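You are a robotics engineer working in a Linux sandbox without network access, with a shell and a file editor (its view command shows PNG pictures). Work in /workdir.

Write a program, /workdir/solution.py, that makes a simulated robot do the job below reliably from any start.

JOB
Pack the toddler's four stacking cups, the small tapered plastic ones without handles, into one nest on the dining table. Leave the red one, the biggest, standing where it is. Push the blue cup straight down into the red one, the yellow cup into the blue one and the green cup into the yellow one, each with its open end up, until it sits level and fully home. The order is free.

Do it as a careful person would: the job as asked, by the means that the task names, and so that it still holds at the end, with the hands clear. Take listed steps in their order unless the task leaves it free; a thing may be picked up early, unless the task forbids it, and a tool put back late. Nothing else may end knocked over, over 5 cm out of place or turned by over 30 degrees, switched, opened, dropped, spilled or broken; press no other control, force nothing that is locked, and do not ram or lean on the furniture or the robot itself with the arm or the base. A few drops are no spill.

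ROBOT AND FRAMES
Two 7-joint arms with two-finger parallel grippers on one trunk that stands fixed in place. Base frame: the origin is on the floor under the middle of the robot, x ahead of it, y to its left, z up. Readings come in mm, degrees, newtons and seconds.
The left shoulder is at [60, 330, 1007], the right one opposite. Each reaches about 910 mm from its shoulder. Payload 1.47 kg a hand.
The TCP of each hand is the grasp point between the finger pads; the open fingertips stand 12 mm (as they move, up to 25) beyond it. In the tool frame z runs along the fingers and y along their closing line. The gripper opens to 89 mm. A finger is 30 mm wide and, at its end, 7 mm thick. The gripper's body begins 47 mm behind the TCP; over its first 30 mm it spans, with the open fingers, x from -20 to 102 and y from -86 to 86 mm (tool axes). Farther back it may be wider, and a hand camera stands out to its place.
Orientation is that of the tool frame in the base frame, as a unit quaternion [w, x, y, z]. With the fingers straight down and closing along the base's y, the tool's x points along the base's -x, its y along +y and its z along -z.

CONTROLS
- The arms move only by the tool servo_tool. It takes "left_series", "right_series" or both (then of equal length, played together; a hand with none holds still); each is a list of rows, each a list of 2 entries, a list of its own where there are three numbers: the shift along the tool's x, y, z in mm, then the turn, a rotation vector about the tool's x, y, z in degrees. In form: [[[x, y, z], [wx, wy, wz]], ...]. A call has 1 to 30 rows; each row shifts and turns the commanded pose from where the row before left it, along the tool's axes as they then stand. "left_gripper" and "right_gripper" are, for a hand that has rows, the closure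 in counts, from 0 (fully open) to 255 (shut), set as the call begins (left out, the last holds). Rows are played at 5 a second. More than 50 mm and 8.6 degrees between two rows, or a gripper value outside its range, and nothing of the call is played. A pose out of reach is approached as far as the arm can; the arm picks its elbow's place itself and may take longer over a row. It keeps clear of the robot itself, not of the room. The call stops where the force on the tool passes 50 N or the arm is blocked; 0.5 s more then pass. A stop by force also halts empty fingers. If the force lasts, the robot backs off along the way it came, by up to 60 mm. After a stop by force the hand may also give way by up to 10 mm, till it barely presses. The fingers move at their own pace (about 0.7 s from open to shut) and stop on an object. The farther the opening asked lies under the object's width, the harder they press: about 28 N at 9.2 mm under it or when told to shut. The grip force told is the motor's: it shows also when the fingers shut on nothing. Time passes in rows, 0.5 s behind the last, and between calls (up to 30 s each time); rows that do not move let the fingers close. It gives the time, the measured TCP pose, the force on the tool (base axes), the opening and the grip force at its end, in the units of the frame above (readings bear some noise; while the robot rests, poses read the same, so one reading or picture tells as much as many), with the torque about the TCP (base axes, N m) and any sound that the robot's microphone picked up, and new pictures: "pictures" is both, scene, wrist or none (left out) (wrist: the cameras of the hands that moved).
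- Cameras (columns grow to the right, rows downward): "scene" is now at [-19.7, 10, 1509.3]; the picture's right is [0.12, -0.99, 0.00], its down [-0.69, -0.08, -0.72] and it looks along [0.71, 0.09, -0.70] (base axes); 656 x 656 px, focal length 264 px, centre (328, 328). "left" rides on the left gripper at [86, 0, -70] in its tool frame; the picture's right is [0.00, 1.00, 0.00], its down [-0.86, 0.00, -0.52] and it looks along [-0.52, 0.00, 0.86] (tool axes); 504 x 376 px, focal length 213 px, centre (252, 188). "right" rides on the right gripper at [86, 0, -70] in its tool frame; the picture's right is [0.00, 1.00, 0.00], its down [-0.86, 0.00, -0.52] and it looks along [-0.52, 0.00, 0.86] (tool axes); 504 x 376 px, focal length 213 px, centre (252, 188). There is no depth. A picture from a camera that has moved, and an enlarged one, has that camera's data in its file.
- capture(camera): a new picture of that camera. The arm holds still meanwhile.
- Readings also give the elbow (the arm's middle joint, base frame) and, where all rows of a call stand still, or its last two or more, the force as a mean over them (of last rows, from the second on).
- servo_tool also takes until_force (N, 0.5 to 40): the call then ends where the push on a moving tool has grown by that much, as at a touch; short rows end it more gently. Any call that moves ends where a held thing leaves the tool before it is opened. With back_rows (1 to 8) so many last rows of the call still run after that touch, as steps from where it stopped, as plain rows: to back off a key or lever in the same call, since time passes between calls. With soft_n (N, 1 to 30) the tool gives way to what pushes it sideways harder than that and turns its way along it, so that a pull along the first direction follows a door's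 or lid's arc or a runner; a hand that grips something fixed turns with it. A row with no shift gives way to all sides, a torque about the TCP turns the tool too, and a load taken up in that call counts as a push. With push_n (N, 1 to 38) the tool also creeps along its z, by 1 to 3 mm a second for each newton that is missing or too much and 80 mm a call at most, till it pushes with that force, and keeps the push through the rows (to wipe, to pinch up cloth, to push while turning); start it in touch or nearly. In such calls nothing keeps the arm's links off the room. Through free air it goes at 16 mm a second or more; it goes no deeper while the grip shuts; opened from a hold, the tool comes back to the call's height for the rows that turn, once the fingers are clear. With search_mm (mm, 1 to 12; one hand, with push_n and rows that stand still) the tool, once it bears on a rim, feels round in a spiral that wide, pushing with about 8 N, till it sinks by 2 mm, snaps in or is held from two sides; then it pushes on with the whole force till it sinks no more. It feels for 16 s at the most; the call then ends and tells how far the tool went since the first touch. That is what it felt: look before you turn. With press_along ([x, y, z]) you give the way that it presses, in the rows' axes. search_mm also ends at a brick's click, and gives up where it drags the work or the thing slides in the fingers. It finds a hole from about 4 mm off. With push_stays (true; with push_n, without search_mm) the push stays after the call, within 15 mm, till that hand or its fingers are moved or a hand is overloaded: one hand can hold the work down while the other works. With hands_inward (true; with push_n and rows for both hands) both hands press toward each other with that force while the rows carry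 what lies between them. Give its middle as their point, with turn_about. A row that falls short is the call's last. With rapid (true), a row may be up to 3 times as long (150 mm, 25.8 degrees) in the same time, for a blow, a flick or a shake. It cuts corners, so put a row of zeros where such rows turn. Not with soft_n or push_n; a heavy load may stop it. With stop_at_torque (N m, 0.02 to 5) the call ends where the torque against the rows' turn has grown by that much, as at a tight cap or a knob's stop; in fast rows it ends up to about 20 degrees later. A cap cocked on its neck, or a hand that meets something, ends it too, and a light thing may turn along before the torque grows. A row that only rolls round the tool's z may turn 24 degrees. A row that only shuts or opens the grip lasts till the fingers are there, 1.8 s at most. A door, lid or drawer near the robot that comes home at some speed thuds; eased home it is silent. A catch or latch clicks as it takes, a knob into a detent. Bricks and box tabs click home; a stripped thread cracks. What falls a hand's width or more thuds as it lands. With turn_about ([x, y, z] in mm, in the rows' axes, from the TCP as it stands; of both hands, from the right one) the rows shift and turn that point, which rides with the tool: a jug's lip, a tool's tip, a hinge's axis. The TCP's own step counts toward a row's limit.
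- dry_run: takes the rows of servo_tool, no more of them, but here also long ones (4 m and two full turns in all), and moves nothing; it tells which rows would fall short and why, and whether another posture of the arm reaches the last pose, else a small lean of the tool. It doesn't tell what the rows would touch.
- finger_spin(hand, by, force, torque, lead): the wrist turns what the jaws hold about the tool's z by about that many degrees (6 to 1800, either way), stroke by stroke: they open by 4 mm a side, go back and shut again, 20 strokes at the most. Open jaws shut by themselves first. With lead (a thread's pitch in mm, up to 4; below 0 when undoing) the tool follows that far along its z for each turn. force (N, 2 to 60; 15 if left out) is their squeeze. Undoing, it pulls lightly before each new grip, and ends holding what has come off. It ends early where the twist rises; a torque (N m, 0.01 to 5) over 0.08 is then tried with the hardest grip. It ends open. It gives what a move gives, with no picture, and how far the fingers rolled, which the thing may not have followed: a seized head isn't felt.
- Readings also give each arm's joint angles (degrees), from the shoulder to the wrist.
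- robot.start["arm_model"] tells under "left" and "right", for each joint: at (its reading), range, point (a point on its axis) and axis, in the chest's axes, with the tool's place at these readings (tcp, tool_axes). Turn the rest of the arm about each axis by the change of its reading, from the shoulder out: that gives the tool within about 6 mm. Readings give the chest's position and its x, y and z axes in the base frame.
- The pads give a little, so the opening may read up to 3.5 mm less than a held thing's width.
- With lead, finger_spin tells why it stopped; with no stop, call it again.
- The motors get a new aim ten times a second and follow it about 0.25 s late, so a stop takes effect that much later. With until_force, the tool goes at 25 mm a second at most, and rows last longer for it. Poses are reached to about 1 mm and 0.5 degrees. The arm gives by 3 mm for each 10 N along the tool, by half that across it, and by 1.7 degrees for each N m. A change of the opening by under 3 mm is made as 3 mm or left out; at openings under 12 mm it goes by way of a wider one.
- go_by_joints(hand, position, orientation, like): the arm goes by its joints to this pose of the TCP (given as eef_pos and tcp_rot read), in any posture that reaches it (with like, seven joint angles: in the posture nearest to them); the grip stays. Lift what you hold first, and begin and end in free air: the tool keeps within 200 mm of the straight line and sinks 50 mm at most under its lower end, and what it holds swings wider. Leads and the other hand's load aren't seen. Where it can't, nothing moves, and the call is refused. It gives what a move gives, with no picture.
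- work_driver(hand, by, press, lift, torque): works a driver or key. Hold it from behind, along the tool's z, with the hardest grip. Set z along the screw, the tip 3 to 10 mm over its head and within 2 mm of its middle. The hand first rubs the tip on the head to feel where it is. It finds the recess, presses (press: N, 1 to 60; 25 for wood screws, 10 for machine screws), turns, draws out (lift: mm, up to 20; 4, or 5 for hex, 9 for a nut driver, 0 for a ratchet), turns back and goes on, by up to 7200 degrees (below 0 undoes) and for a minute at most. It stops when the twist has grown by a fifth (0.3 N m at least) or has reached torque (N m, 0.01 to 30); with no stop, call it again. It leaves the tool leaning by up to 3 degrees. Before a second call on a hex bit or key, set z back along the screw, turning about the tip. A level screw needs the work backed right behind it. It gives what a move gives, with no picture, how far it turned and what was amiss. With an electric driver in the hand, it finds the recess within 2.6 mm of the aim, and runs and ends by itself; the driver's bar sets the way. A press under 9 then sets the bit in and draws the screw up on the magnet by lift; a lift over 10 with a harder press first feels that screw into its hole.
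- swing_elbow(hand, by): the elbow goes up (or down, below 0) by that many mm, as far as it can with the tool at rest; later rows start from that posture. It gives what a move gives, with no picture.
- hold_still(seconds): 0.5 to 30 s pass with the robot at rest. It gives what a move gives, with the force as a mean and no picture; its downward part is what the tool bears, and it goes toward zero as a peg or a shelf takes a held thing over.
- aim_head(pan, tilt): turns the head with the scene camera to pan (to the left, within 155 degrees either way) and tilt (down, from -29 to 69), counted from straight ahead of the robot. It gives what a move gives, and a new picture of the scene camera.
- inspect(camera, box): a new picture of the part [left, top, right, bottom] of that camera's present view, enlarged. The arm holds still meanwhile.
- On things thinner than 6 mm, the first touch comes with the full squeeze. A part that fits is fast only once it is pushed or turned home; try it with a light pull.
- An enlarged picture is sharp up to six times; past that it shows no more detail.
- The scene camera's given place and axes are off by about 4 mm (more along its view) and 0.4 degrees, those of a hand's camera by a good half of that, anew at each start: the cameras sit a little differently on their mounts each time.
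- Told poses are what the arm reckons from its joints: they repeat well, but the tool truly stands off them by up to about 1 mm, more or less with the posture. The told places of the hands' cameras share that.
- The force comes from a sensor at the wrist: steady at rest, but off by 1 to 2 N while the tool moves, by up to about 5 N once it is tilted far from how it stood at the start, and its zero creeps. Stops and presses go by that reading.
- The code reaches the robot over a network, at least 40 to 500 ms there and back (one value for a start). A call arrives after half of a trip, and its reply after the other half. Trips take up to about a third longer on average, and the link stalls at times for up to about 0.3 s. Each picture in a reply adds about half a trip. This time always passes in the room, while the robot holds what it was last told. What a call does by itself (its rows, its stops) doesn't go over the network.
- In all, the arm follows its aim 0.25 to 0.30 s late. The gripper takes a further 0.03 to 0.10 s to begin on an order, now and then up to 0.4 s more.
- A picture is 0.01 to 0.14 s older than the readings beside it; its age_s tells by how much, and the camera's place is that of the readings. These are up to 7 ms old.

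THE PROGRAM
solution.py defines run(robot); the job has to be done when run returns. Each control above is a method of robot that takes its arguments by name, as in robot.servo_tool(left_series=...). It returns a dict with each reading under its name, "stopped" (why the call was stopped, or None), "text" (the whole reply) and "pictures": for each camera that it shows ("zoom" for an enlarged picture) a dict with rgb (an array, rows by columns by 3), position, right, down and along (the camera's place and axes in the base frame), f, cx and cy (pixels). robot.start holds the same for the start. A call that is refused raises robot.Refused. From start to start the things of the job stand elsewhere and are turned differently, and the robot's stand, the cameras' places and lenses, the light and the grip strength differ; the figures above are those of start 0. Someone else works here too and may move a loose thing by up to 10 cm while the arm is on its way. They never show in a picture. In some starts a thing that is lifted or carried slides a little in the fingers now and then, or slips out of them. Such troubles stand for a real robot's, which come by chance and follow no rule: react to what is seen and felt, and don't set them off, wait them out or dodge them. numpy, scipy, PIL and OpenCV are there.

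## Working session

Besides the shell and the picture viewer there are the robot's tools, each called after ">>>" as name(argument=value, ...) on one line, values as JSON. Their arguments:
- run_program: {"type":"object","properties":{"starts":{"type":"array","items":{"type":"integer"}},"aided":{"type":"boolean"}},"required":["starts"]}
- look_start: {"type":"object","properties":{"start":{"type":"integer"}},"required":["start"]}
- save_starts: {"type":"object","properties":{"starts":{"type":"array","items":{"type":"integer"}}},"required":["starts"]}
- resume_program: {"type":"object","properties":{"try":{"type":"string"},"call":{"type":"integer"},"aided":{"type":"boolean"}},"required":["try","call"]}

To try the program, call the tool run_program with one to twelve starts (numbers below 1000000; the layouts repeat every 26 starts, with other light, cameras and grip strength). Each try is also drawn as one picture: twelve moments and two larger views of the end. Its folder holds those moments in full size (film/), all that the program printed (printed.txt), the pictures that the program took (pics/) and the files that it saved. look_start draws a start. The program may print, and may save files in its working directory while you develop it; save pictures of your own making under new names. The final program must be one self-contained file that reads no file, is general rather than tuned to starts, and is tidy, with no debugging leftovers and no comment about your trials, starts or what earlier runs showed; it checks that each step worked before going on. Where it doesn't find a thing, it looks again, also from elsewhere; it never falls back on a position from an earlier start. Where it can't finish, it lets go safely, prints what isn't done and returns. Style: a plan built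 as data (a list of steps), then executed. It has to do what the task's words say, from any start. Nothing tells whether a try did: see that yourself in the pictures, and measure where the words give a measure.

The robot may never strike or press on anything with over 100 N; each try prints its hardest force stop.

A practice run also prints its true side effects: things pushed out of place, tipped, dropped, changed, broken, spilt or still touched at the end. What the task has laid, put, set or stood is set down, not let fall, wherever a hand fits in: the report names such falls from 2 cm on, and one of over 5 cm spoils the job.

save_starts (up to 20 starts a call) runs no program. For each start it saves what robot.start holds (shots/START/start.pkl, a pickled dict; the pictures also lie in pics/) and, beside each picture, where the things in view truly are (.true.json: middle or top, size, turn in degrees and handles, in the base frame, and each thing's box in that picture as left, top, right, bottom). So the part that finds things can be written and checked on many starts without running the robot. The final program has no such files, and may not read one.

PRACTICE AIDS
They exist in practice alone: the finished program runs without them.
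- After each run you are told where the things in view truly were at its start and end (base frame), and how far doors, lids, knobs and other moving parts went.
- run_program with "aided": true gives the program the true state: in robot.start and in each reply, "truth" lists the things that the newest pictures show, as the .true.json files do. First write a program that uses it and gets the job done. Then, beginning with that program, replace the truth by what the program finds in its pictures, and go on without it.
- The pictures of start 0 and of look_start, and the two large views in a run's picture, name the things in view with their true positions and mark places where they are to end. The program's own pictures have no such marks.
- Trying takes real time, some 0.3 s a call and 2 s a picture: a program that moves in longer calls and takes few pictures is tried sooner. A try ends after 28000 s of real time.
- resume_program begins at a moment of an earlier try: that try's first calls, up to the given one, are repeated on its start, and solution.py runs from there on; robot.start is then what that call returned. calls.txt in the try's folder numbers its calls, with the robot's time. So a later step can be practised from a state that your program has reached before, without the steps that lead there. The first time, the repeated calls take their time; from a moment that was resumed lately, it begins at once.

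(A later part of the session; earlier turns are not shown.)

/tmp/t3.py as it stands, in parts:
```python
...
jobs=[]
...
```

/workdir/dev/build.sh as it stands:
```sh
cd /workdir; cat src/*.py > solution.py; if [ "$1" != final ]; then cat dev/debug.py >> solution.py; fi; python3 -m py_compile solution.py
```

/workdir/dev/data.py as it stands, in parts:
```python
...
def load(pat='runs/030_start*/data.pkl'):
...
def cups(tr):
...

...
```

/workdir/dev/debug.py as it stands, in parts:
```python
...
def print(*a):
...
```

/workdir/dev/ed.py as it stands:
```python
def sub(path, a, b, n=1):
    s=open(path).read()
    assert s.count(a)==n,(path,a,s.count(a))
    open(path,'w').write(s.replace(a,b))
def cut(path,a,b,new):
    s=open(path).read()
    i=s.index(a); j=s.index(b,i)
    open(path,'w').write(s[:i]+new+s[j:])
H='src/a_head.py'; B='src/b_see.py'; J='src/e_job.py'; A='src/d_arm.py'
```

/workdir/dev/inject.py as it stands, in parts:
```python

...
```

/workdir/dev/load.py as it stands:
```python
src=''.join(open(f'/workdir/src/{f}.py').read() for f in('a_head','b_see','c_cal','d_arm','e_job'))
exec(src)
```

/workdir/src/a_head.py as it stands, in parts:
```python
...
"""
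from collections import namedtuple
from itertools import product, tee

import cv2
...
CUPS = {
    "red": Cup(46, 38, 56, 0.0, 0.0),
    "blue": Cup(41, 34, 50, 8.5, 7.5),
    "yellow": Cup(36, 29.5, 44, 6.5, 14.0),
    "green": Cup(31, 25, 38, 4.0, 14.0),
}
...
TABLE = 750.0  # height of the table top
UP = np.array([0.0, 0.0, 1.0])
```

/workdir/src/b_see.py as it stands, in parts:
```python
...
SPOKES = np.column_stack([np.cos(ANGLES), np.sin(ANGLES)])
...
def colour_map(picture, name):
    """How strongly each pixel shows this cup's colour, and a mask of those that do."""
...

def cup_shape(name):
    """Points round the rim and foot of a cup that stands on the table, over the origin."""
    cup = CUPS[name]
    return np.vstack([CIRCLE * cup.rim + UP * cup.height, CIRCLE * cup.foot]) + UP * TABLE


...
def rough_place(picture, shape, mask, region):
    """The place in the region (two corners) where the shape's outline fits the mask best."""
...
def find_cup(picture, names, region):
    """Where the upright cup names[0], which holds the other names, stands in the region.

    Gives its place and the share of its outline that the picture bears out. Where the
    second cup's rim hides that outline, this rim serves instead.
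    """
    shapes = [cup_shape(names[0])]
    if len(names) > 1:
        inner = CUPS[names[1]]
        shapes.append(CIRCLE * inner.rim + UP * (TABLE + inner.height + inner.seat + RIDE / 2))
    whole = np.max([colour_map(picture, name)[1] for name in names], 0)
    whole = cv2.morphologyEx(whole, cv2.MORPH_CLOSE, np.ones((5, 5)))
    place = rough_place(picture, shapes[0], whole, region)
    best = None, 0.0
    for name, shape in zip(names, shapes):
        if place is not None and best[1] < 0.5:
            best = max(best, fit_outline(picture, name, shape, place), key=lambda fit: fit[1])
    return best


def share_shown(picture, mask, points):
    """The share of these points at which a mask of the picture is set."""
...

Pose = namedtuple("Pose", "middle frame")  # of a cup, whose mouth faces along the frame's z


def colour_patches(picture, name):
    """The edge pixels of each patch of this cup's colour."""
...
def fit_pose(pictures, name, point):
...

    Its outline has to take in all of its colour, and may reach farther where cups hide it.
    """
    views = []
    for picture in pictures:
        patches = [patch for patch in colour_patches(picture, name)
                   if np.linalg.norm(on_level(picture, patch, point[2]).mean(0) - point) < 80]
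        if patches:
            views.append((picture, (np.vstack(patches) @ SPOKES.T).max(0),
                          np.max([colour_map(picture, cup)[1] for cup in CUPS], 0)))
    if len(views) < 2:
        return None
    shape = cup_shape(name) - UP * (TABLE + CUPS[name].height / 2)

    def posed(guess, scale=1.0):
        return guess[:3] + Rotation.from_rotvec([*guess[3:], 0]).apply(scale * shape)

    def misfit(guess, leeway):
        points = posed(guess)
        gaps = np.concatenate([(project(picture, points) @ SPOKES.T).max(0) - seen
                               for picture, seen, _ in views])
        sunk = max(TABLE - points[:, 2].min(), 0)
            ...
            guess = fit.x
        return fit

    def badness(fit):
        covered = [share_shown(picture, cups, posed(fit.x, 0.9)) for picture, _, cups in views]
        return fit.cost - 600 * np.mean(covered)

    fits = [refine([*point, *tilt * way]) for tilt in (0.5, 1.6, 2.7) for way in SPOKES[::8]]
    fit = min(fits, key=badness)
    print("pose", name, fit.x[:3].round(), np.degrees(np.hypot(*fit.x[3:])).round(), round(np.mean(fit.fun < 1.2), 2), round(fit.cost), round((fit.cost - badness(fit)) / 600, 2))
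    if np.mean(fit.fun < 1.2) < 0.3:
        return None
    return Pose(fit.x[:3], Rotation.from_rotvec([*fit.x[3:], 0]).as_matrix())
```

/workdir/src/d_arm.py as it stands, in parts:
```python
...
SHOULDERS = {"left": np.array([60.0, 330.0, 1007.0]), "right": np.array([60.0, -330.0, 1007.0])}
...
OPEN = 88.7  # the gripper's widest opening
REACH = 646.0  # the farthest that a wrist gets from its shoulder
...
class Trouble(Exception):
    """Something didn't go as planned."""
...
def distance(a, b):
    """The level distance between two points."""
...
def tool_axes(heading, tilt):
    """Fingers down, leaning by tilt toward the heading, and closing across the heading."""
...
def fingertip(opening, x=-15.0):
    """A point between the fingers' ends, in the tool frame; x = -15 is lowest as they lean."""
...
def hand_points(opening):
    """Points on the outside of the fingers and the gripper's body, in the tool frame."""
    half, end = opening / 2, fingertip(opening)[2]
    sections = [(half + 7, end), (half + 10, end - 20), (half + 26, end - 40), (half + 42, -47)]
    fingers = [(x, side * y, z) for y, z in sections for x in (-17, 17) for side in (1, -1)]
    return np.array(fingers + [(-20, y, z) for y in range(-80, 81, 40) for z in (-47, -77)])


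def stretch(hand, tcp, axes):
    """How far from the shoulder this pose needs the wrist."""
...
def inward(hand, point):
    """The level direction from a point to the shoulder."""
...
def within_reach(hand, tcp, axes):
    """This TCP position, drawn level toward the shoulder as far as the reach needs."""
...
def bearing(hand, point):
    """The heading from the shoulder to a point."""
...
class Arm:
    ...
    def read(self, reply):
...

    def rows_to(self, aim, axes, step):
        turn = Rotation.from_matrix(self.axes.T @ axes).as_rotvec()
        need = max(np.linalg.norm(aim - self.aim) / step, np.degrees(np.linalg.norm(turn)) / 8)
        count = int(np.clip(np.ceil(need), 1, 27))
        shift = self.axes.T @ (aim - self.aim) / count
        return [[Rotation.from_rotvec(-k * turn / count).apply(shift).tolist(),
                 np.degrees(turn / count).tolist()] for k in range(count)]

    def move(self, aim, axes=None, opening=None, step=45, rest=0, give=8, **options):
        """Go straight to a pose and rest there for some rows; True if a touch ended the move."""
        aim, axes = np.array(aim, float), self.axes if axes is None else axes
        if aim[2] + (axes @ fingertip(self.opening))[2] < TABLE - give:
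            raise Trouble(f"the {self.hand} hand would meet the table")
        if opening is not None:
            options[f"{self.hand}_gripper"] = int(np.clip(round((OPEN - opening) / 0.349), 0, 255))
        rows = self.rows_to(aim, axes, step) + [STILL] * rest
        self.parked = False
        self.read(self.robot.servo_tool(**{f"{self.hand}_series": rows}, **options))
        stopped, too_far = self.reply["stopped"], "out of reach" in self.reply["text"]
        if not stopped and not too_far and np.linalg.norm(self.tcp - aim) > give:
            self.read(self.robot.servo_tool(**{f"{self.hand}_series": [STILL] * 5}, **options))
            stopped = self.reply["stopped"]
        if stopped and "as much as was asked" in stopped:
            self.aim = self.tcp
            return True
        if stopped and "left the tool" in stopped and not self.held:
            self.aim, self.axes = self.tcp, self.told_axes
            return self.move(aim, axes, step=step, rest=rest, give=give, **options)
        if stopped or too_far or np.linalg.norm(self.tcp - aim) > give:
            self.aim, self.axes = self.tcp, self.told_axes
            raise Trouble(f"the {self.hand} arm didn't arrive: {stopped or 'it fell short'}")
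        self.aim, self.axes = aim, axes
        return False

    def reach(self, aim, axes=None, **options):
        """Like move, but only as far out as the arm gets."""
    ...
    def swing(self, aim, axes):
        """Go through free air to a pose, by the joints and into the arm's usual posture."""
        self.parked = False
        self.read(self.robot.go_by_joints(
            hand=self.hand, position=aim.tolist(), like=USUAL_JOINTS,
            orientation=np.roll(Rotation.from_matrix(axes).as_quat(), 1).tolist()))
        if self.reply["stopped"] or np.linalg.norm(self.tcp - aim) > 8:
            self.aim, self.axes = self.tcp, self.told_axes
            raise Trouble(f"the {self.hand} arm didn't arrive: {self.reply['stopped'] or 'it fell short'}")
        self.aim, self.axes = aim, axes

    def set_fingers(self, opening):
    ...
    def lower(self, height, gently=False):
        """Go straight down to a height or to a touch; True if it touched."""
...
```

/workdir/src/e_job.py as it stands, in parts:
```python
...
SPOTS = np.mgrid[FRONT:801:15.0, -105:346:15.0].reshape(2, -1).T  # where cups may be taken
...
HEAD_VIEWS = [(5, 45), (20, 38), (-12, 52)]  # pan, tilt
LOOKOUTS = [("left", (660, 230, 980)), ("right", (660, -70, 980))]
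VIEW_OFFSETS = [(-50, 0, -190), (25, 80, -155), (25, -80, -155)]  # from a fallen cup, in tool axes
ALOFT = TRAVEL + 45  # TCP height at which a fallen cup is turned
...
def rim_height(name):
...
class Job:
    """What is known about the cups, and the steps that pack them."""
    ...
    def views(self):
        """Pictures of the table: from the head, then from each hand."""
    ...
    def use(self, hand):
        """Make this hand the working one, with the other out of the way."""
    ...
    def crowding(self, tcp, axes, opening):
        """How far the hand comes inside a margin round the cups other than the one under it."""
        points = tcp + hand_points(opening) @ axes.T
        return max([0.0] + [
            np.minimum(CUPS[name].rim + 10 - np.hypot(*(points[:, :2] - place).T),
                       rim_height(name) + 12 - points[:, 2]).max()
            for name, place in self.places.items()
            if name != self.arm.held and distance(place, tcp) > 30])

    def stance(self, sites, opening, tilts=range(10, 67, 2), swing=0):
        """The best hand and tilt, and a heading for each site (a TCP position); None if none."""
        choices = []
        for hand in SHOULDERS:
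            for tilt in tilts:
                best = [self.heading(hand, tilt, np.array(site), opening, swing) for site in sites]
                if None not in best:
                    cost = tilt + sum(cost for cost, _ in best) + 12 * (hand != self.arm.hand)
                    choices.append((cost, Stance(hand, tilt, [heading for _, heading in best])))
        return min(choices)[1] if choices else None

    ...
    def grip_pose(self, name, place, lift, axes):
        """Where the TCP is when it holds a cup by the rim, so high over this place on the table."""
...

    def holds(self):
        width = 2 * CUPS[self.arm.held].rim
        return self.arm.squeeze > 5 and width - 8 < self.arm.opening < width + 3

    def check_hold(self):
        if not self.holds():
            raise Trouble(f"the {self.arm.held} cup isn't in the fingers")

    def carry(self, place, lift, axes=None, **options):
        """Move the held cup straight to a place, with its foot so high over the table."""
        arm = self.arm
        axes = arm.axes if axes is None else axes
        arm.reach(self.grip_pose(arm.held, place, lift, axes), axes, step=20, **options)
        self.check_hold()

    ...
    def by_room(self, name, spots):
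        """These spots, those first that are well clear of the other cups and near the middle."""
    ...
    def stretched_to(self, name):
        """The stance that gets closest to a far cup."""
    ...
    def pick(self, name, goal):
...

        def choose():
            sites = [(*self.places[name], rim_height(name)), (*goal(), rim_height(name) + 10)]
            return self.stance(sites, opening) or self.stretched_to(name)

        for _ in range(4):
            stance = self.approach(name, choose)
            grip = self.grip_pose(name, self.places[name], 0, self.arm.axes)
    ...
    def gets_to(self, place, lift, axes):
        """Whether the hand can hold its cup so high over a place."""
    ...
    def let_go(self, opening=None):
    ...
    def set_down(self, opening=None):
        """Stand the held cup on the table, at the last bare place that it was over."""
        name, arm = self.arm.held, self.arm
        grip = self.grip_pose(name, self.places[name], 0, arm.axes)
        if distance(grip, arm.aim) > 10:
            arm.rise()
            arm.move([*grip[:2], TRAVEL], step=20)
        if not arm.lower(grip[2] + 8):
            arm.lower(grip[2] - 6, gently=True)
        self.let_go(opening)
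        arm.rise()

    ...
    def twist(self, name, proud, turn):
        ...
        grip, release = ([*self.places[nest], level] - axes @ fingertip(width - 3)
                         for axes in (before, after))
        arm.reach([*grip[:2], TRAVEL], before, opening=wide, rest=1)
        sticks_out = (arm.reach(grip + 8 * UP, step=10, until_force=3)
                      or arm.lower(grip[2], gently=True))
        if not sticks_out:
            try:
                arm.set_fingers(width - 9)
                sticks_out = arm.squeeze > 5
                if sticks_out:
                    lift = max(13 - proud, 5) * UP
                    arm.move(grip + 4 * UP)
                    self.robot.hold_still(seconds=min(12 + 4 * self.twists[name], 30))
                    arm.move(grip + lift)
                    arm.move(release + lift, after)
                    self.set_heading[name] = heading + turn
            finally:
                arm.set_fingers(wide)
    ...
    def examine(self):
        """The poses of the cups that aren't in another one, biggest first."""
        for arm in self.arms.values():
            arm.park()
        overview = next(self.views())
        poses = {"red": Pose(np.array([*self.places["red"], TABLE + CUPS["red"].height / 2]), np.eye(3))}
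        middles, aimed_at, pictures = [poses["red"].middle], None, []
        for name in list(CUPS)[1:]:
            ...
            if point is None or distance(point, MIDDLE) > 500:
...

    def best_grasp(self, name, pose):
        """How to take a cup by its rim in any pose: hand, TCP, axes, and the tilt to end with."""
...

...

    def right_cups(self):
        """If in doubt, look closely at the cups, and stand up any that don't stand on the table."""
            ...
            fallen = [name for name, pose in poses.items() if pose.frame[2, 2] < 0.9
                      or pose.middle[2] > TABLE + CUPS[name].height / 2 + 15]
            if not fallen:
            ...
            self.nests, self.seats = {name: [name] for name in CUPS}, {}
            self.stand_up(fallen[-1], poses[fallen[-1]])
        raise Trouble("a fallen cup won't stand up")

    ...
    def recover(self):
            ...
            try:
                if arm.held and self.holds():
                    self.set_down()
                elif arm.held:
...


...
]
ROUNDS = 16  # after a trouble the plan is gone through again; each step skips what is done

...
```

```bash
cd /workdir && cat > /tmp/e2.py <<'EOF'
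exec(open('dev/ed.py').read())
sub(B,'''def cup_shape(name):''','''def joint_mask(picture, names):
    """A mask of the pixels that show any of these cups."""
    mask = np.max([colour_map(picture, name)[1] for name in names], 0)
    return cv2.morphologyEx(mask, cv2.MORPH_CLOSE, np.ones((5, 5)))


def cup_shape(name):''')
sub(B,'''    whole = np.max([colour_map(picture, name)[1] for name in names], 0)
    whole = cv2.morphologyEx(whole, cv2.MORPH_CLOSE, np.ones((5, 5)))
    place = rough_place(picture, shapes[0], whole, region)
''','''    place = rough_place(picture, shapes[0], joint_mask(picture, names), region)
''')
sub(B,'''            views.append((picture, (np.vstack(patches) @ SPOKES.T).max(0),
                          np.max([colour_map(picture, cup)[1] for cup in CUPS], 0)))
''','''            extent = (np.vstack(patches) @ SPOKES.T).max(0)
            views.append((picture, extent, joint_mask(picture, CUPS)))
''')
sub(B,'''    def badness(fit):
        covered = [share_shown(picture, cups, posed(fit.x, 0.9)) for picture, _, cups in views]
        return fit.cost - 600 * np.mean(covered)
''','''    def on_cups(fit):
        return np.mean([share_shown(picture, cups, posed(fit.x, 0.9)) for picture, _, cups in views])
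''')
sub(B,'key=badness','key=lambda fit: fit.cost - 600 * on_cups(fit)')
sub(B,'round((fit.cost - badness(fit)) / 600, 2)','round(on_cups(fit), 2)')
EOF
python3 /tmp/e2.py; python3 /tmp/t3.py | grep -v "start149.*err [234] " | cut -c1-120
```

```text
070_start134 blue [745.   8. 786.] 87.0 0.91 38 1.0 | true [746.0, 7.0, 786.0] T87 err 1 near ['yellow']
070_start134 yellow [716.  11. 784.] 105.0 0.42 166 0.99 | true [716.0, 10.0, 784.0] T92 err 1 near ['blue', 'green']
070_start134 green [670.  16. 778.] 83.0 0.77 54 1.0 | true [672.0, 15.0, 778.0] T87 err 2 near ['yellow']
070_start134 yellow [715.  11. 783.] 95.0 0.41 161 0.99 | true [716.0, 10.0, 784.0] T92 err 2 near ['blue']
070_start134 blue [746.   8. 786.] 88.0 0.92 36 1.0 | true [747.0, 7.0, 786.0] T87 err 1 near ['yellow']
070_start134 yellow [716.  12. 784.] 98.0 0.42 160 1.0 | true [716.0, 11.0, 784.0] T92 err 1 near ['blue']
071_start132 blue [ 650. -107.  776.] 3.0 0.74 64 1.0 | true [653.0, -107.0, 775.0] T0 err 3 near ['yellow', 'green']
071_start132 yellow [ 653. -108.  775.] 6.0 0.37 173 1.0 | true [653.0, -107.0, 778.0] T0 err 3 near ['blue', 'green']
071_start132 green [ 651. -107.  807.] 33.0 0.92 28 1.0 | true [653.0, -107.0, 807.0] T31 err 2 near ['blue', 'yellow']
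071_start132 blue [ 649. -104.  776.] 3.0 0.9 31 1.0 | true [651.0, -104.0, 775.0] T0 err 2 near ['yellow']
071_start132 yellow [ 651. -104.  774.] 4.0 0.86 35 1.0 | true [651.0, -104.0, 778.0] T0 err 4 near ['blue']
072_start133 blue [635.  -2. 774.] 362.0 0.75 73 1.0 | true [637.0, -1.0, 775.0] T0 err 3 near ['yellow', 'green']
072_start133 yellow [637.  -1. 775.] 3.0 0.59 96 1.0 | true [637.0, -1.0, 778.0] T0 err 3 near ['blue', 'green']
072_start133 green [653.  21. 819.] 2.0 0.97 17 0.99 | true [655.0, 21.0, 819.0] T0 err 2 near ['blue', 'yellow']
072_start133 blue [634.  -0. 775.] 1.0 1.0 17 1.0 | true [637.0, -1.0, 775.0] T0 err 3 near ['yellow']
072_start133 yellow [636.  -1. 775.] 3.0 0.86 35 0.92 | true [637.0, -1.0, 778.0] T0 err 3 near ['blue']
073_start14 blue [726. -22. 787.] 89.0 0.88 41 1.0 | true [726.0, -22.0, 786.0] T87 err 2 near ['yellow']
073_start14 yellow [716. -55. 786.] 90.0 0.5 123 0.99 | true [718.0, -54.0, 784.0] T92 err 3 near ['blue', 'green']
073_start14 green [708. -90. 779.] 92.0 0.74 69 1.0 | true [708.0, -90.0, 779.0] T92 err 1 near ['yellow']
073_start14 blue [727. -10. 787.] 89.0 0.94 31 0.99 | true [727.0, -10.0, 786.0] T87 err 1 near ['yellow']
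073_start14 yellow [706. -32. 786.] 92.0 0.52 129 1.0 | true [707.0, -31.0, 784.0] T92 err 2 near ['blue']
074_start143 blue [570. -29. 775.] 3.0 0.95 26 1.0 | true [572.0, -28.0, 775.0] T0 err 2 near ['yellow']
074_start143 yellow [692.  79. 775.] 176.0 0.87 38 0.98 | true [612.0, 13.0, 841.0] T2 err 123 near ['blue']
074_start145 blue [726.  14. 788.] 87.0 0.94 25 1.0 | true [726.0, 14.0, 786.0] T87 err 2 near ['yellow', 'green']
074_start145 yellow [704.  19. 784.] 99.0 0.46 159 1.0 | true [704.0, 20.0, 784.0] T93 err 1 near ['blue', 'green']
074_start145 green [677.  24. 781.] 92.0 0.53 120 1.0 | true [678.0, 24.0, 780.0] T95 err 2 near ['blue', 'yellow']
074_start145 blue [729.  16. 788.] 88.0 0.94 23 1.0 | true [729.0, 16.0, 786.0] T87 err 2 near ['yellow']
074_start145 yellow [706.  24. 787.] 51.0 0.36 173 0.87 | true [707.0, 21.0, 784.0] T93 err 4 near ['blue']
074_start145 yellow [707.  21. 784.] 97.0 0.43 163 1.0 | true [706.0, 21.0, 784.0] T93 err 1 near ['blue']
074_start146 blue [801. 104. 788.] 87.0 0.97 24 1.0 | true [802.0, 104.0, 786.0] T87 err 2 near ['yellow']
074_start146 yellow [757. 106. 782.] 91.0 0.57 106 0.98 | true [759.0, 107.0, 784.0] T91 err 3 near ['blue', 'green']
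074_start146 green [719. 116. 780.] 89.0 0.83 36 1.0 | true [720.0, 117.0, 779.0] T91 err 2 near ['yellow']
074_start146 yellow [755. 107. 783.] 88.0 0.83 56 1.0 | true [757.0, 108.0, 784.0] T91 err 3 near ['blue']
074_start147 blue [714. 163. 787.] 85.0 0.91 31 0.99 | true [716.0, 163.0, 786.0] T87 err 2 near ['yellow', 'green']
074_start147  | true [713.0, 163.0, 787.0] T87 err None near ['blue', 'green']
074_start147 green [693. 161. 779.] 75.0 0.29 189 0.73 | true [706.0, 163.0, 786.0] T86 err None near ['blue', 'yellow']
074_start148 blue [724.  10. 788.] 85.0 0.91 28 0.95 | true [725.0, 10.0, 786.0] T87 err 2 near ['yellow', 'green']
074_start148  | true [723.0, 11.0, 786.0] T87 err None near ['blue', 'green']
074_start148 green [720.  12. 785.] 442.0 0.34 181 1.0 | true [720.0, 12.0, 786.0] T86 err 1 near ['blue', 'yellow']
074_start148 blue [605.  26. 775.] 2.0 0.94 23 1.0 | true [607.0, 25.0, 775.0] T0 err 3 near ['yellow', 'green']
074_start148 yellow [606.  25. 775.] 3.0 0.88 32 1.0 | true [607.0, 25.0, 778.0] T0 err 3 near ['blue', 'green']
074_start148 green [606.  25. 779.] 5.0 0.92 25 0.98 | true [607.0, 25.0, 780.0] T0 err 2 near ['blue', 'yellow']
074_start150 blue [696. -22. 775.] 1.0 0.9 27 1.0 | true [698.0, -19.0, 775.0] T0 err 4 near ['yellow']
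074_start150 yellow [661. 133. 774.] 184.0 0.92 33 1.0 | true [690.0, 22.0, 841.0] T0 err 132 near ['blue']
074_start150 blue [774.   8. 786.] 89.0 0.81 56 0.94 | true [774.0, 7.0, 786.0] T87 err 1 near ['yellow', 'green']
074_start150 yellow [758.  -4. 786.] 89.0 0.34 125 0.77 | true [768.0, 5.0, 786.0] T87 err 13 near ['blue', 'green']
074_start150 green [762.   4. 787.] 91.0 0.41 113 1.0 | true [765.0, 4.0, 786.0] T87 err 3 near ['blue', 'yellow']
074_start150 blue [680. -39. 786.] 88.0 0.83 45 1.0 | true [681.0, -36.0, 786.0] T87 err 3 near ['yellow']
074_start150 yellow [657. -30. 785.] 88.0 0.48 143 0.99 | true [659.0, -26.0, 784.0] T93 err 4 near ['blue']
```

```bash
cd /workdir && cat > /tmp/e3.py <<'EOF'
exec(open('dev/ed.py').read())
sub(H,'from collections import namedtuple\n','from collections import namedtuple\nfrom contextlib import suppress\n')
sub(B,'''    def on_cups(fit):
        return np.mean([share_shown(picture, cups, posed(fit.x, 0.9)) for picture, _, cups in views])
''','''    def on_cups(fit):
        points = posed(fit.x, 0.9)
        return np.mean([share_shown(picture, cups, points) for picture, _, cups in views])
''')
sub(B,'''    if np.mean(fit.fun < 1.2) < 0.3:''','''    if np.mean(fit.fun < 1.2) < (0.3 if on_cups(fit) > 0.9 else 0.7):''')
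sub(B,'''Pose = namedtuple("Pose", "middle frame")  # of a cup, whose mouth faces along the frame's z


''','')
sub(B,'''    shape = cup_shape(name) - UP * (TABLE + CUPS[name].height / 2)
''','''    shape = cup_shape(name) - standing(name, (0, 0)).middle
''')
sub(H,'''UP = np.array([0.0, 0.0, 1.0])
''','''UP = np.array([0.0, 0.0, 1.0])

Pose = namedtuple("Pose", "middle frame")  # of a cup, whose mouth faces along the frame's z


def standing(name, place):
    """The pose of a cup that stands at this place on the table."""
    return Pose(np.array([*place, TABLE + CUPS[name].height / 2]), np.eye(3))
''')
sub(A,'''    return np.array(fingers + [(-20, y, z) for y in range(-80, 81, 40) for z in (-47, -77)])
''','''    return np.array(fingers + list(product((-20, 40, 100), range(-80, 81, 40), (-47, -77))))


def intrusion(points, name, pose):
    """How far any of these points comes inside a margin round a cup."""
    x, y, z = ((points - pose.middle) @ pose.frame).T
    cup = CUPS[name]
    return np.minimum(cup.rim + 10 - np.hypot(x, y), cup.height / 2 + 12 - abs(z)).max(initial=0)
''')
sub(A,'''        if self.reply["stopped"] or np.linalg.norm(self.tcp - aim) > 8:
            self.aim, self.axes = self.tcp, self.told_axes
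            raise Trouble(f"the {self.hand} arm didn't arrive: {self.reply['stopped'] or 'it fell short'}")
        self.aim, self.axes = aim, axes
''','''        self.arrive(aim, axes, 8)
''')
sub(A,'''        if stopped or too_far or np.linalg.norm(self.tcp - aim) > give:
            self.aim, self.axes = self.tcp, self.told_axes
            raise Trouble(f"the {self.hand} arm didn't arrive: {stopped or 'it fell short'}")
        self.aim, self.axes = aim, axes
        return False
''','''        self.arrive(aim, axes, 0 if too_far else give)
        return False

    def arrive(self, aim, axes, give):
        """Check that the last move has brought the TCP this near to its aim."""
        stopped = self.reply["stopped"]
        if stopped or np.linalg.norm(self.tcp - aim) > give:
            self.aim, self.axes = self.tcp, self.told_axes
            raise Trouble(f"the {self.hand} arm didn't arrive: {stopped or 'it fell short'}")
        self.aim, self.axes = aim, axes
''')
cut(J,'''        return max([0.0] + [
            np.minimum(CUPS[name].rim + 10''','''    def stance(''','''        return max((intrusion(points, name, standing(name, place))
                    for name, place in self.places.items()
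                    if name != self.arm.held and distance(place, tcp) > 30), default=0.0)

''')
cut(J,'    def holds(self):','    def carry(','''    def check_hold(self):
        arm, width = self.arm, 2 * CUPS[self.arm.held].rim
        if not (arm.grips() and width - 8 < arm.opening < width + 3):
            raise Trouble(f"the {arm.held} cup isn't well in the fingers")

''')
sub(A,'''    def rows_to(''','''    def grips(self):
        return self.squeeze > 5

    def rows_to(''')
sub(J,'''                sticks_out = arm.squeeze > 5
''','''                sticks_out = arm.grips()
''')
sub(J,'''                if arm.held and self.holds():
''','''                if arm.held and arm.grips():
''')
sub(J,'''            arm.lower(grip[2] - 6, gently=True)
        self.let_go(opening)''','''            arm.lower(TABLE + 2 - (arm.axes @ fingertip(arm.opening))[2], gently=True)
        self.let_go(opening)''')
sub(J,'''        def choose():
            sites = [(*self.places[name], rim_height(name)), (*goal(), rim_height(name) + 10)]
            return self.stance(sites, opening) or self.stretched_to(name)
''','''        def choose():
            here, nearer = (*self.places[name], rim_height(name)), goal() - [SIGHT_ERROR, 0]
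            return (self.stance([here, (*goal(), rim_height(name) + 10)], opening)
                    or self.stance([here, (*nearer, rim_height(name) + 10)], opening, [60])
                    or self.stretched_to(name))
''')
sub(J,'''LOOKOUTS = [''','''SIGHT_ERROR = 25.0  # the head camera may place a cup so much farther off than it stands
LOOKOUTS = [''')
sub(J,'''        poses = {"red": Pose(np.array([*self.places["red"], TABLE + CUPS["red"].height / 2]), np.eye(3))}
''','''        poses = {"red": standing("red", self.places["red"])}
''')
cut(J,'    def best_grasp(','    def right_cups(','''    def best_grasp(self, name, poses):
        """How to take a cup in any pose: the hand, its TCP and axes, and the tilt to end with."""
        cup, pose, choices = CUPS[name], poses[name], []
        shape = pose.middle + (cup_shape(name) - standing(name, (0, 0)).middle) @ pose.frame.T
        pad = fingertip(2 * cup.rim, 0) - [0, 0, 11.5]
        outside = np.vstack([hand_points(OPEN), hand_points(2 * cup.foot)])
        for side, tilt in product(range(0, 360, 10), range(-180, 180, 10)):
            axes, righted = pose.frame @ tool_axes(side, tilt), np.clip(tilt, -10, 60)
            x_rise, y_rise, z_rise = axes[2]
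            if x_rise < -0.3 or abs(y_rise) > 0.6 or z_rise > -0.45:
                continue
            for hand, bite in product(SHOULDERS, (5, 18, 30)):
                tcp = pose.middle + (cup.height / 2 - bite) * pose.frame[:, 2] - axes @ pad
                raised = max(TABLE + 5 - tcp[2] - (outside @ axes[2]).min(), 0)
                tcp, backward = tcp + raised * UP, np.cross(UP, axes[:, 1]) @ inward(hand, tcp)
                if (backward > 0.4 or ((shape - tcp) @ axes[:, 2]).min() < -44
                        or stretch(hand, tcp, axes) > REACH - 12):
                    continue
                crowding = sum(intrusion(tcp + outside @ axes.T, other, poses[other]) ** 2
                               for other in poses if other != name)
                cost = (abs(tilt - righted) + 0.3 * crowding + raised + 0.5 * bite
                        + 30 * abs(y_rise) + 20 * z_rise + 15 * backward)
                choices.append((cost, hand, tcp, axes, righted))
        if not choices:
            raise Trouble(f"the fallen {name} cup is out of reach")
        print("grasp", name, *[np.round(v, 2).tolist() for v in min(choices, key=lambda choice: choice[0])[2:]], round(min(c[0] for c in choices)))
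        return min(choices, key=lambda choice: choice[0])[1:]

    def stand_up(self, name, poses):
        """Take a fallen cup, turn its mouth up as far as the wrist goes, and set it down clear.

        If the fingers close on a bigger cup that it sticks in, that one is taken along.
        """
        hand, tcp, axes, tilt = self.best_grasp(name, poses)
        arm, across, mouth = self.use(hand), axes[:, 1], poses[name].frame[:, 2]
        above = within_reach(hand, tcp + (UP - across[2] * across) * 140, axes)
        arm.swing(above, axes)
        arm.set_fingers(OPEN)
        if arm.move(tcp, step=10, until_force=3):
            arm.move(above)
            raise Trouble(f"the fingers can't get at the fallen {name} cup")
        arm.set_fingers(2 * CUPS[name].foot - 12)
        if not arm.grips():
            arm.move(above, opening=OPEN)
            raise Trouble(f"the fingers missed the fallen {name} cup")
        arm.held = next((cup for cup in ("green", "yellow")
                         if CUPS[cup].rim >= max(CUPS[name].rim, arm.opening / 2 - 1)), "blue")
        arm.reach(tcp + [*25 * mouth[:2], max(25 * mouth[2], 4)], step=10)
        lean = Rotation.from_rotvec(0.35 * np.cross(mouth, UP)).as_matrix()
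        arm.reach([*arm.aim[:2], ALOFT], lean @ axes, step=20)
        for spot in self.by_room(arm.held, SPOTS)[:120:3]:
            axes = tool_axes(bearing(hand, spot), tilt)
            if all(self.gets_to(spot, lift, axes) for lift in (-20, ALOFT - TABLE)):
                with suppress(self.robot.Refused):
                    arm.swing(np.array([*self.grip_pose(arm.held, spot, 0, axes)[:2], ALOFT]), axes)
                    self.places[arm.held] = spot
                    break
        self.set_down(OPEN)

''')
sub(J,'self.stand_up(fallen[-1], poses[fallen[-1]])','self.stand_up(fallen[-1], poses)')
sub(J,'''or pose.middle[2] > TABLE + CUPS[name].height / 2 + 15]''','''or pose.middle[2] > standing(name, (0, 0)).middle[2] + 15]''')
sub(J,'ROUNDS = 16','ROUNDS = 24')
EOF
python3 /tmp/e3.py && sh dev/build.sh && cat > /tmp/t4.py <<'EOF'
exec(open('dev/load.py').read())
import pickle,time
class R: start=pickle.load(open('shots/0/start.pkl','rb'))
job=Job(R)
def lying(name,c,az,T=87):
    z=np.array([np.cos(np.radians(az))*np.sin(np.radians(T)),np.sin(np.radians(az))*np.sin(np.radians(T)),np.cos(np.radians(T))])
    r=Rotation.align_vectors([z],[UP])[0].as_matrix()
    return Pose(np.array(c,float),r)
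poses={'red':standing('red',(753,75)),'blue':standing('blue',(634,-19)),'yellow':lying('yellow',(676,55,784),57),'green':standing('green',(580,133))}
t=time.time(); h,tcp,axes,tilt=job.best_grasp('yellow',poses); print(h,time.time()-t,[(o,intrusion(tcp+hand_points(OPEN)@axes.T,o,poses[o])) for o in poses])
job.places={'red':np.array([914.7,83.2]),'blue':np.array([635.,-30])}
print(job.stance([(635,-30,800),(914.7,83.2,810)],OPEN),job.stance([(635,-30,800),(889.7,83.2,810)],OPEN,[60]))
EOF
python3 /tmp/t4.py
```

```text
grasp yellow [670.82, 48.44, 789.89] [[0.54, 0.83, 0.13], [0.84, -0.55, -0.02], [0.05, 0.12, -0.99]] 60 27
right 0.05968022346496582 [('red', np.float64(6.204003248046142)), ('blue', np.float64(0.0)), ('yellow', np.float64(0.0)), ('green', np.float64(0.0))]
None Stance(hand='left', tilt=60, headings=[np.float64(-32.050145526721174), np.float64(-16.56547359740801)])
```

```bash
cd /workdir && sh dev/build.sh && cat dev/inject.py >> solution.py && python3 -m py_compile solution.py
```

```text
(no output)
```

>>> run_program(starts=[143,144,145,147,149,150], aided=true)

```text
start 143: the program ran to its end; ended at 720 s after 363 calls; force stops 0; side effects: toycup tipped; toycup was not pressed home; picture: runs/075_start143/film.png
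truly, at the start (base frame, mm): stacking cup middle [572.0, -28.0, 775.0], turned -133.0 degrees; stacking cup middle [752.0, 143.0, 778.0], turned -72.0 degrees; stacking cup middle [848.0, 253.0, 772.0], turned 88.0 degrees; stacking cup middle [619.0, 212.0, 769.0], turned 137.0 degrees
truly, at the end (base frame, mm): stacking cup middle [636.0, 0.0, 775.0], turned -88.0 degrees; stacking cup middle [755.0, 146.0, 778.0], turned -71.0 degrees; stacking cup middle [891.0, -17.0, 772.0], turned 8.0 degrees; stacking cup middle [619.0, 212.0, 769.0], turned 137.0 degrees; mug middle [912.0, -154.0, 798.0], turned -50.0 degrees; salt shaker middle [1050.0, 100.0, 794.0], turned -90.0 degrees; empty seltzer can middle [1050.0, -200.0, 811.0], turned -90.0 degrees; pepper mill middle [1150.0, 70.0, 840.0], turned -90.0 degrees; baby bib middle [1205.0, -122.0, 751.0], its own corners [[1056.0, -59.0, 751.0], [1114.0, -249.0, 751.0], [1341.0, -179.0, 751.0], [1283.0, 10.0, 751.0]], 100% lying open; lunch box lid middle [1080.0, 298.0, 804.0], turned to -0.0 degrees (shut 0.0, open 130.0); lunch box middle [1080.0, 300.0, 775.0], turned 0.0 degrees
truly, parts that move: lunch box lid turns from 0 (shut) to 130 (open) degrees: -0 at the start, -0 to -0 on the way, -0 at the end
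Not: inject drop yellow 0.44 left 55
Trouble: the yellow cup isn't well in the fingers.
Trouble: the yellow cup isn't where it was.
Trouble: the right arm didn't arrive: stopped in row 7 (right hand): the held thing left the tool; the commanded pose is now the measured one.
Trouble: the yellow cup isn't where it was.
Trouble: the fallen yellow cup is out of reach.
Trouble: the yellow cup isn't where it was.
Trouble: the fallen yellow cup is out of reach.
Trouble: no upright yellow cup is in sight.
Trouble: the fallen yellow cup is out of reach.
Trouble: the yellow cup isn't where it was.
Trouble: the fallen yellow cup is out of reach.
Trouble: the yellow cup isn't where it was.
Trouble: the fallen yellow cup is out of reach.
Trouble: no upright yellow cup is in sight.
Trouble: the fallen yellow cup is out of reach.
Trouble: the yellow cup isn't where it was.
Trouble: the fallen yellow cup is out of reach.
Trouble: no upright yellow cup is in sight.
Trouble: the fallen yellow cup is out of reach.
Trouble: no upright yellow cup is in sight.
Trouble: the fallen yellow cup is out of reach.
Trouble: no upright yellow cup is in sight.
Trouble: the fallen yellow cup is out of reach.
Trouble: the yellow cup isn't where it was.
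Not done: the blue cup isn't pressed home, the yellow cup isn't pressed home, the green cup isn't pressed home.
END

start 144: the program ran to its end; ended at 1644 s after 751 calls; force stops 0; side effects: toycup tipped; picture: runs/075_start144/film.png
truly, at the start (base frame, mm): stacking cup middle [711.0, -71.0, 775.0], turned 146.0 degrees; stacking cup middle [752.0, 73.0, 778.0], turned 119.0 degrees; stacking cup middle [917.0, 143.0, 772.0], turned 152.0 degrees; stacking cup middle [581.0, 133.0, 769.0], turned -38.0 degrees
truly, at the end (base frame, mm): stacking cup middle [590.0, 131.0, 775.0], turned -85.0 degrees; stacking cup middle [752.0, 75.0, 778.0], turned 121.0 degrees; stacking cup middle [630.0, -69.0, 772.0], turned -110.0 degrees; stacking cup middle [752.0, 73.0, 773.0], turned -152.0 degrees; mug middle [912.0, -204.0, 798.0], turned -50.0 degrees
truly, parts that move: lunch box lid turns from 0 (shut) to 130 (open) degrees: -0 at the start, -0 to -0 on the way, -0 at the end
Not: inject drop green 0.77 left 21
Trouble: the green cup isn't well in the fingers.
Not: inject drop blue 0.33 left 74
Trouble: the blue cup isn't well in the fingers.
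Trouble: no upright blue cup is in sight.
Trouble: no upright red cup is in sight.
Trouble: no upright red cup is in sight.
Trouble: no upright red cup is in sight.
Trouble: no upright red cup is in sight.
Trouble: no upright red cup is in sight.
Trouble: no upright red cup is in sight.
Trouble: no upright red cup is in sight.
Trouble: no upright red cup is in sight.
Trouble: no upright red cup is in sight.
Trouble: no upright red cup is in sight.
Trouble: no upright red cup is in sight.
Trouble: no upright red cup is in sight.
Trouble: no upright red cup is in sight.
Trouble: no upright red cup is in sight.
Trouble: no upright red cup is in sight.
Trouble: no upright red cup is in sight.
Trouble: no upright red cup is in sight.
Trouble: no upright red cup is in sight.
Trouble: no upright red cup is in sight.
Trouble: no upright red cup is in sight.
Trouble: no upright red cup is in sight.
Not done: the blue cup isn't pressed home, the yellow cup isn't pressed home, the green cup isn't pressed home.
END

start 145: the program ran to its end; ended at 394 s after 207 calls; force stops 0; side effects: none; picture: runs/075_start145/film.png
truly, at the start (base frame, mm): stacking cup middle [571.0, -101.0, 775.0], turned 92.0 degrees; stacking cup middle [830.0, 14.0, 778.0], turned 18.0 degrees; stacking cup middle [633.0, 206.0, 772.0], turned -116.0 degrees; stacking cup middle [567.0, 58.0, 769.0], turned 57.0 degrees
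truly, at the end (base frame, mm): stacking cup middle [829.0, 14.0, 783.0], turned 162.0 degrees; stacking cup middle [829.0, 14.0, 778.0], turned 18.0 degrees; stacking cup middle [829.0, 14.0, 786.0], turned -73.0 degrees; stacking cup middle [829.0, 14.0, 787.0], turned 97.0 degrees
truly, parts that move: lunch box lid turns from 0 (shut) to 130 (open) degrees: -0 at the start, -0 to -0 on the way, -0 at the end
Not: inject drop green 0.75 left 24
Trouble: the green cup isn't well in the fingers.
Not: inject drop blue 0.65 left 35
Trouble: the blue cup isn't well in the fingers.
Trouble: the fingers met something too soon.
The four cups are nested and pressed home.
END

start 147: the program ran to its end; ended at 619 s after 316 calls; force stops 0; side effects: none; picture: runs/075_start147/film.png
truly, at the start (base frame, mm): stacking cup middle [626.0, 115.0, 775.0], turned 164.0 degrees; stacking cup middle [853.0, 167.0, 778.0], turned 52.0 degrees; stacking cup middle [659.0, 243.0, 772.0], turned 134.0 degrees; stacking cup middle [619.0, 4.0, 769.0], turned -112.0 degrees
truly, at the end (base frame, mm): stacking cup middle [853.0, 167.0, 783.0], turned 153.0 degrees; stacking cup middle [853.0, 167.0, 778.0], turned 53.0 degrees; stacking cup middle [853.0, 167.0, 786.0], turned 118.0 degrees; stacking cup middle [853.0, 167.0, 787.0], turned -52.0 degrees
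truly, parts that move: lunch box lid turns from 0 (shut) to 130 (open) degrees: -0 at the start, -0 to -0 on the way, -0 at the end
Trouble: the yellow cup has shifted.
Not: inject drop yellow 0.79 left 21
Trouble: the yellow cup isn't well in the fingers.
Not: inject drop blue 0.65 left 40
Trouble: the blue cup isn't well in the fingers.
Trouble: no upright blue cup is in sight.
Trouble: the left arm didn't arrive: stopped in row 9 (left hand): the held thing left the tool; the commanded pose is now the measured one.
The four cups are nested and pressed home.
END

start 149: the program ran to its end; ended at 539 s after 258 calls; force stops 0; side effects: none; picture: runs/075_start149/film.png
truly, at the start (base frame, mm): stacking cup middle [677.0, -33.0, 775.0], turned 174.0 degrees; stacking cup middle [904.0, 75.0, 778.0], turned 149.0 degrees; stacking cup middle [556.0, 83.0, 772.0], turned 3.0 degrees; stacking cup middle [598.0, 197.0, 769.0], turned -174.0 degrees
truly, at the end (base frame, mm): stacking cup middle [904.0, 76.0, 783.0], turned -154.0 degrees; stacking cup middle [904.0, 76.0, 778.0], turned 151.0 degrees; stacking cup middle [904.0, 76.0, 786.0], turned 36.0 degrees; stacking cup middle [904.0, 76.0, 788.0], turned -109.0 degrees
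truly, parts that move: lunch box lid turns from 0 (shut) to 130 (open) degrees: -0 at the start, -0 to -0 on the way, -0 at the end
Not: inject drop green 0.39 left 59
Trouble: the green cup isn't well in the fingers.
Not: inject drop blue 0.65 left 34
Trouble: the blue cup isn't well in the fingers.
Trouble: the blue cup isn't where it was.
The four cups are nested and pressed home.
END

start 150: the program ran to its end; ended at 956 s after 448 calls; force stops 0; side effects: none; picture: runs/075_start150/film.png
truly, at the start (base frame, mm): stacking cup middle [698.0, -19.0, 775.0], turned 81.0 degrees; stacking cup middle [875.0, 43.0, 778.0], turned 110.0 degrees; stacking cup middle [675.0, 137.0, 772.0], turned 46.0 degrees; stacking cup middle [545.0, 103.0, 769.0], turned 87.0 degrees
truly, at the end (base frame, mm): stacking cup middle [878.0, 41.0, 783.0], turned 53.0 degrees; stacking cup middle [878.0, 41.0, 778.0], turned 107.0 degrees; stacking cup middle [878.0, 41.0, 786.0], turned 18.0 degrees; stacking cup middle [878.0, 41.0, 787.0], turned 52.0 degrees
truly, parts that move: lunch box lid turns from 0 (shut) to 130 (open) degrees: -0 at the start, -0 to -0 on the way, -0 at the end
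Not: inject drop yellow 0.6 left 41
Trouble: the yellow cup isn't well in the fingers.
Not: inject drop blue 0.38 left 70
Trouble: the blue cup isn't well in the fingers.
Trouble: no upright blue cup is in sight.
Trouble: the left arm didn't arrive: stopped in row 5 (left hand): the held thing left the tool; the commanded pose is now the measured one.
Trouble: no upright blue cup is in sight.
Trouble: the fingers can't get at the fallen yellow cup.
Trouble: no upright blue cup is in sight.
Trouble: the fingers can't get at the fallen yellow cup.
Trouble: no upright blue cup is in sight.
The four cups are nested and pressed home.
END
```

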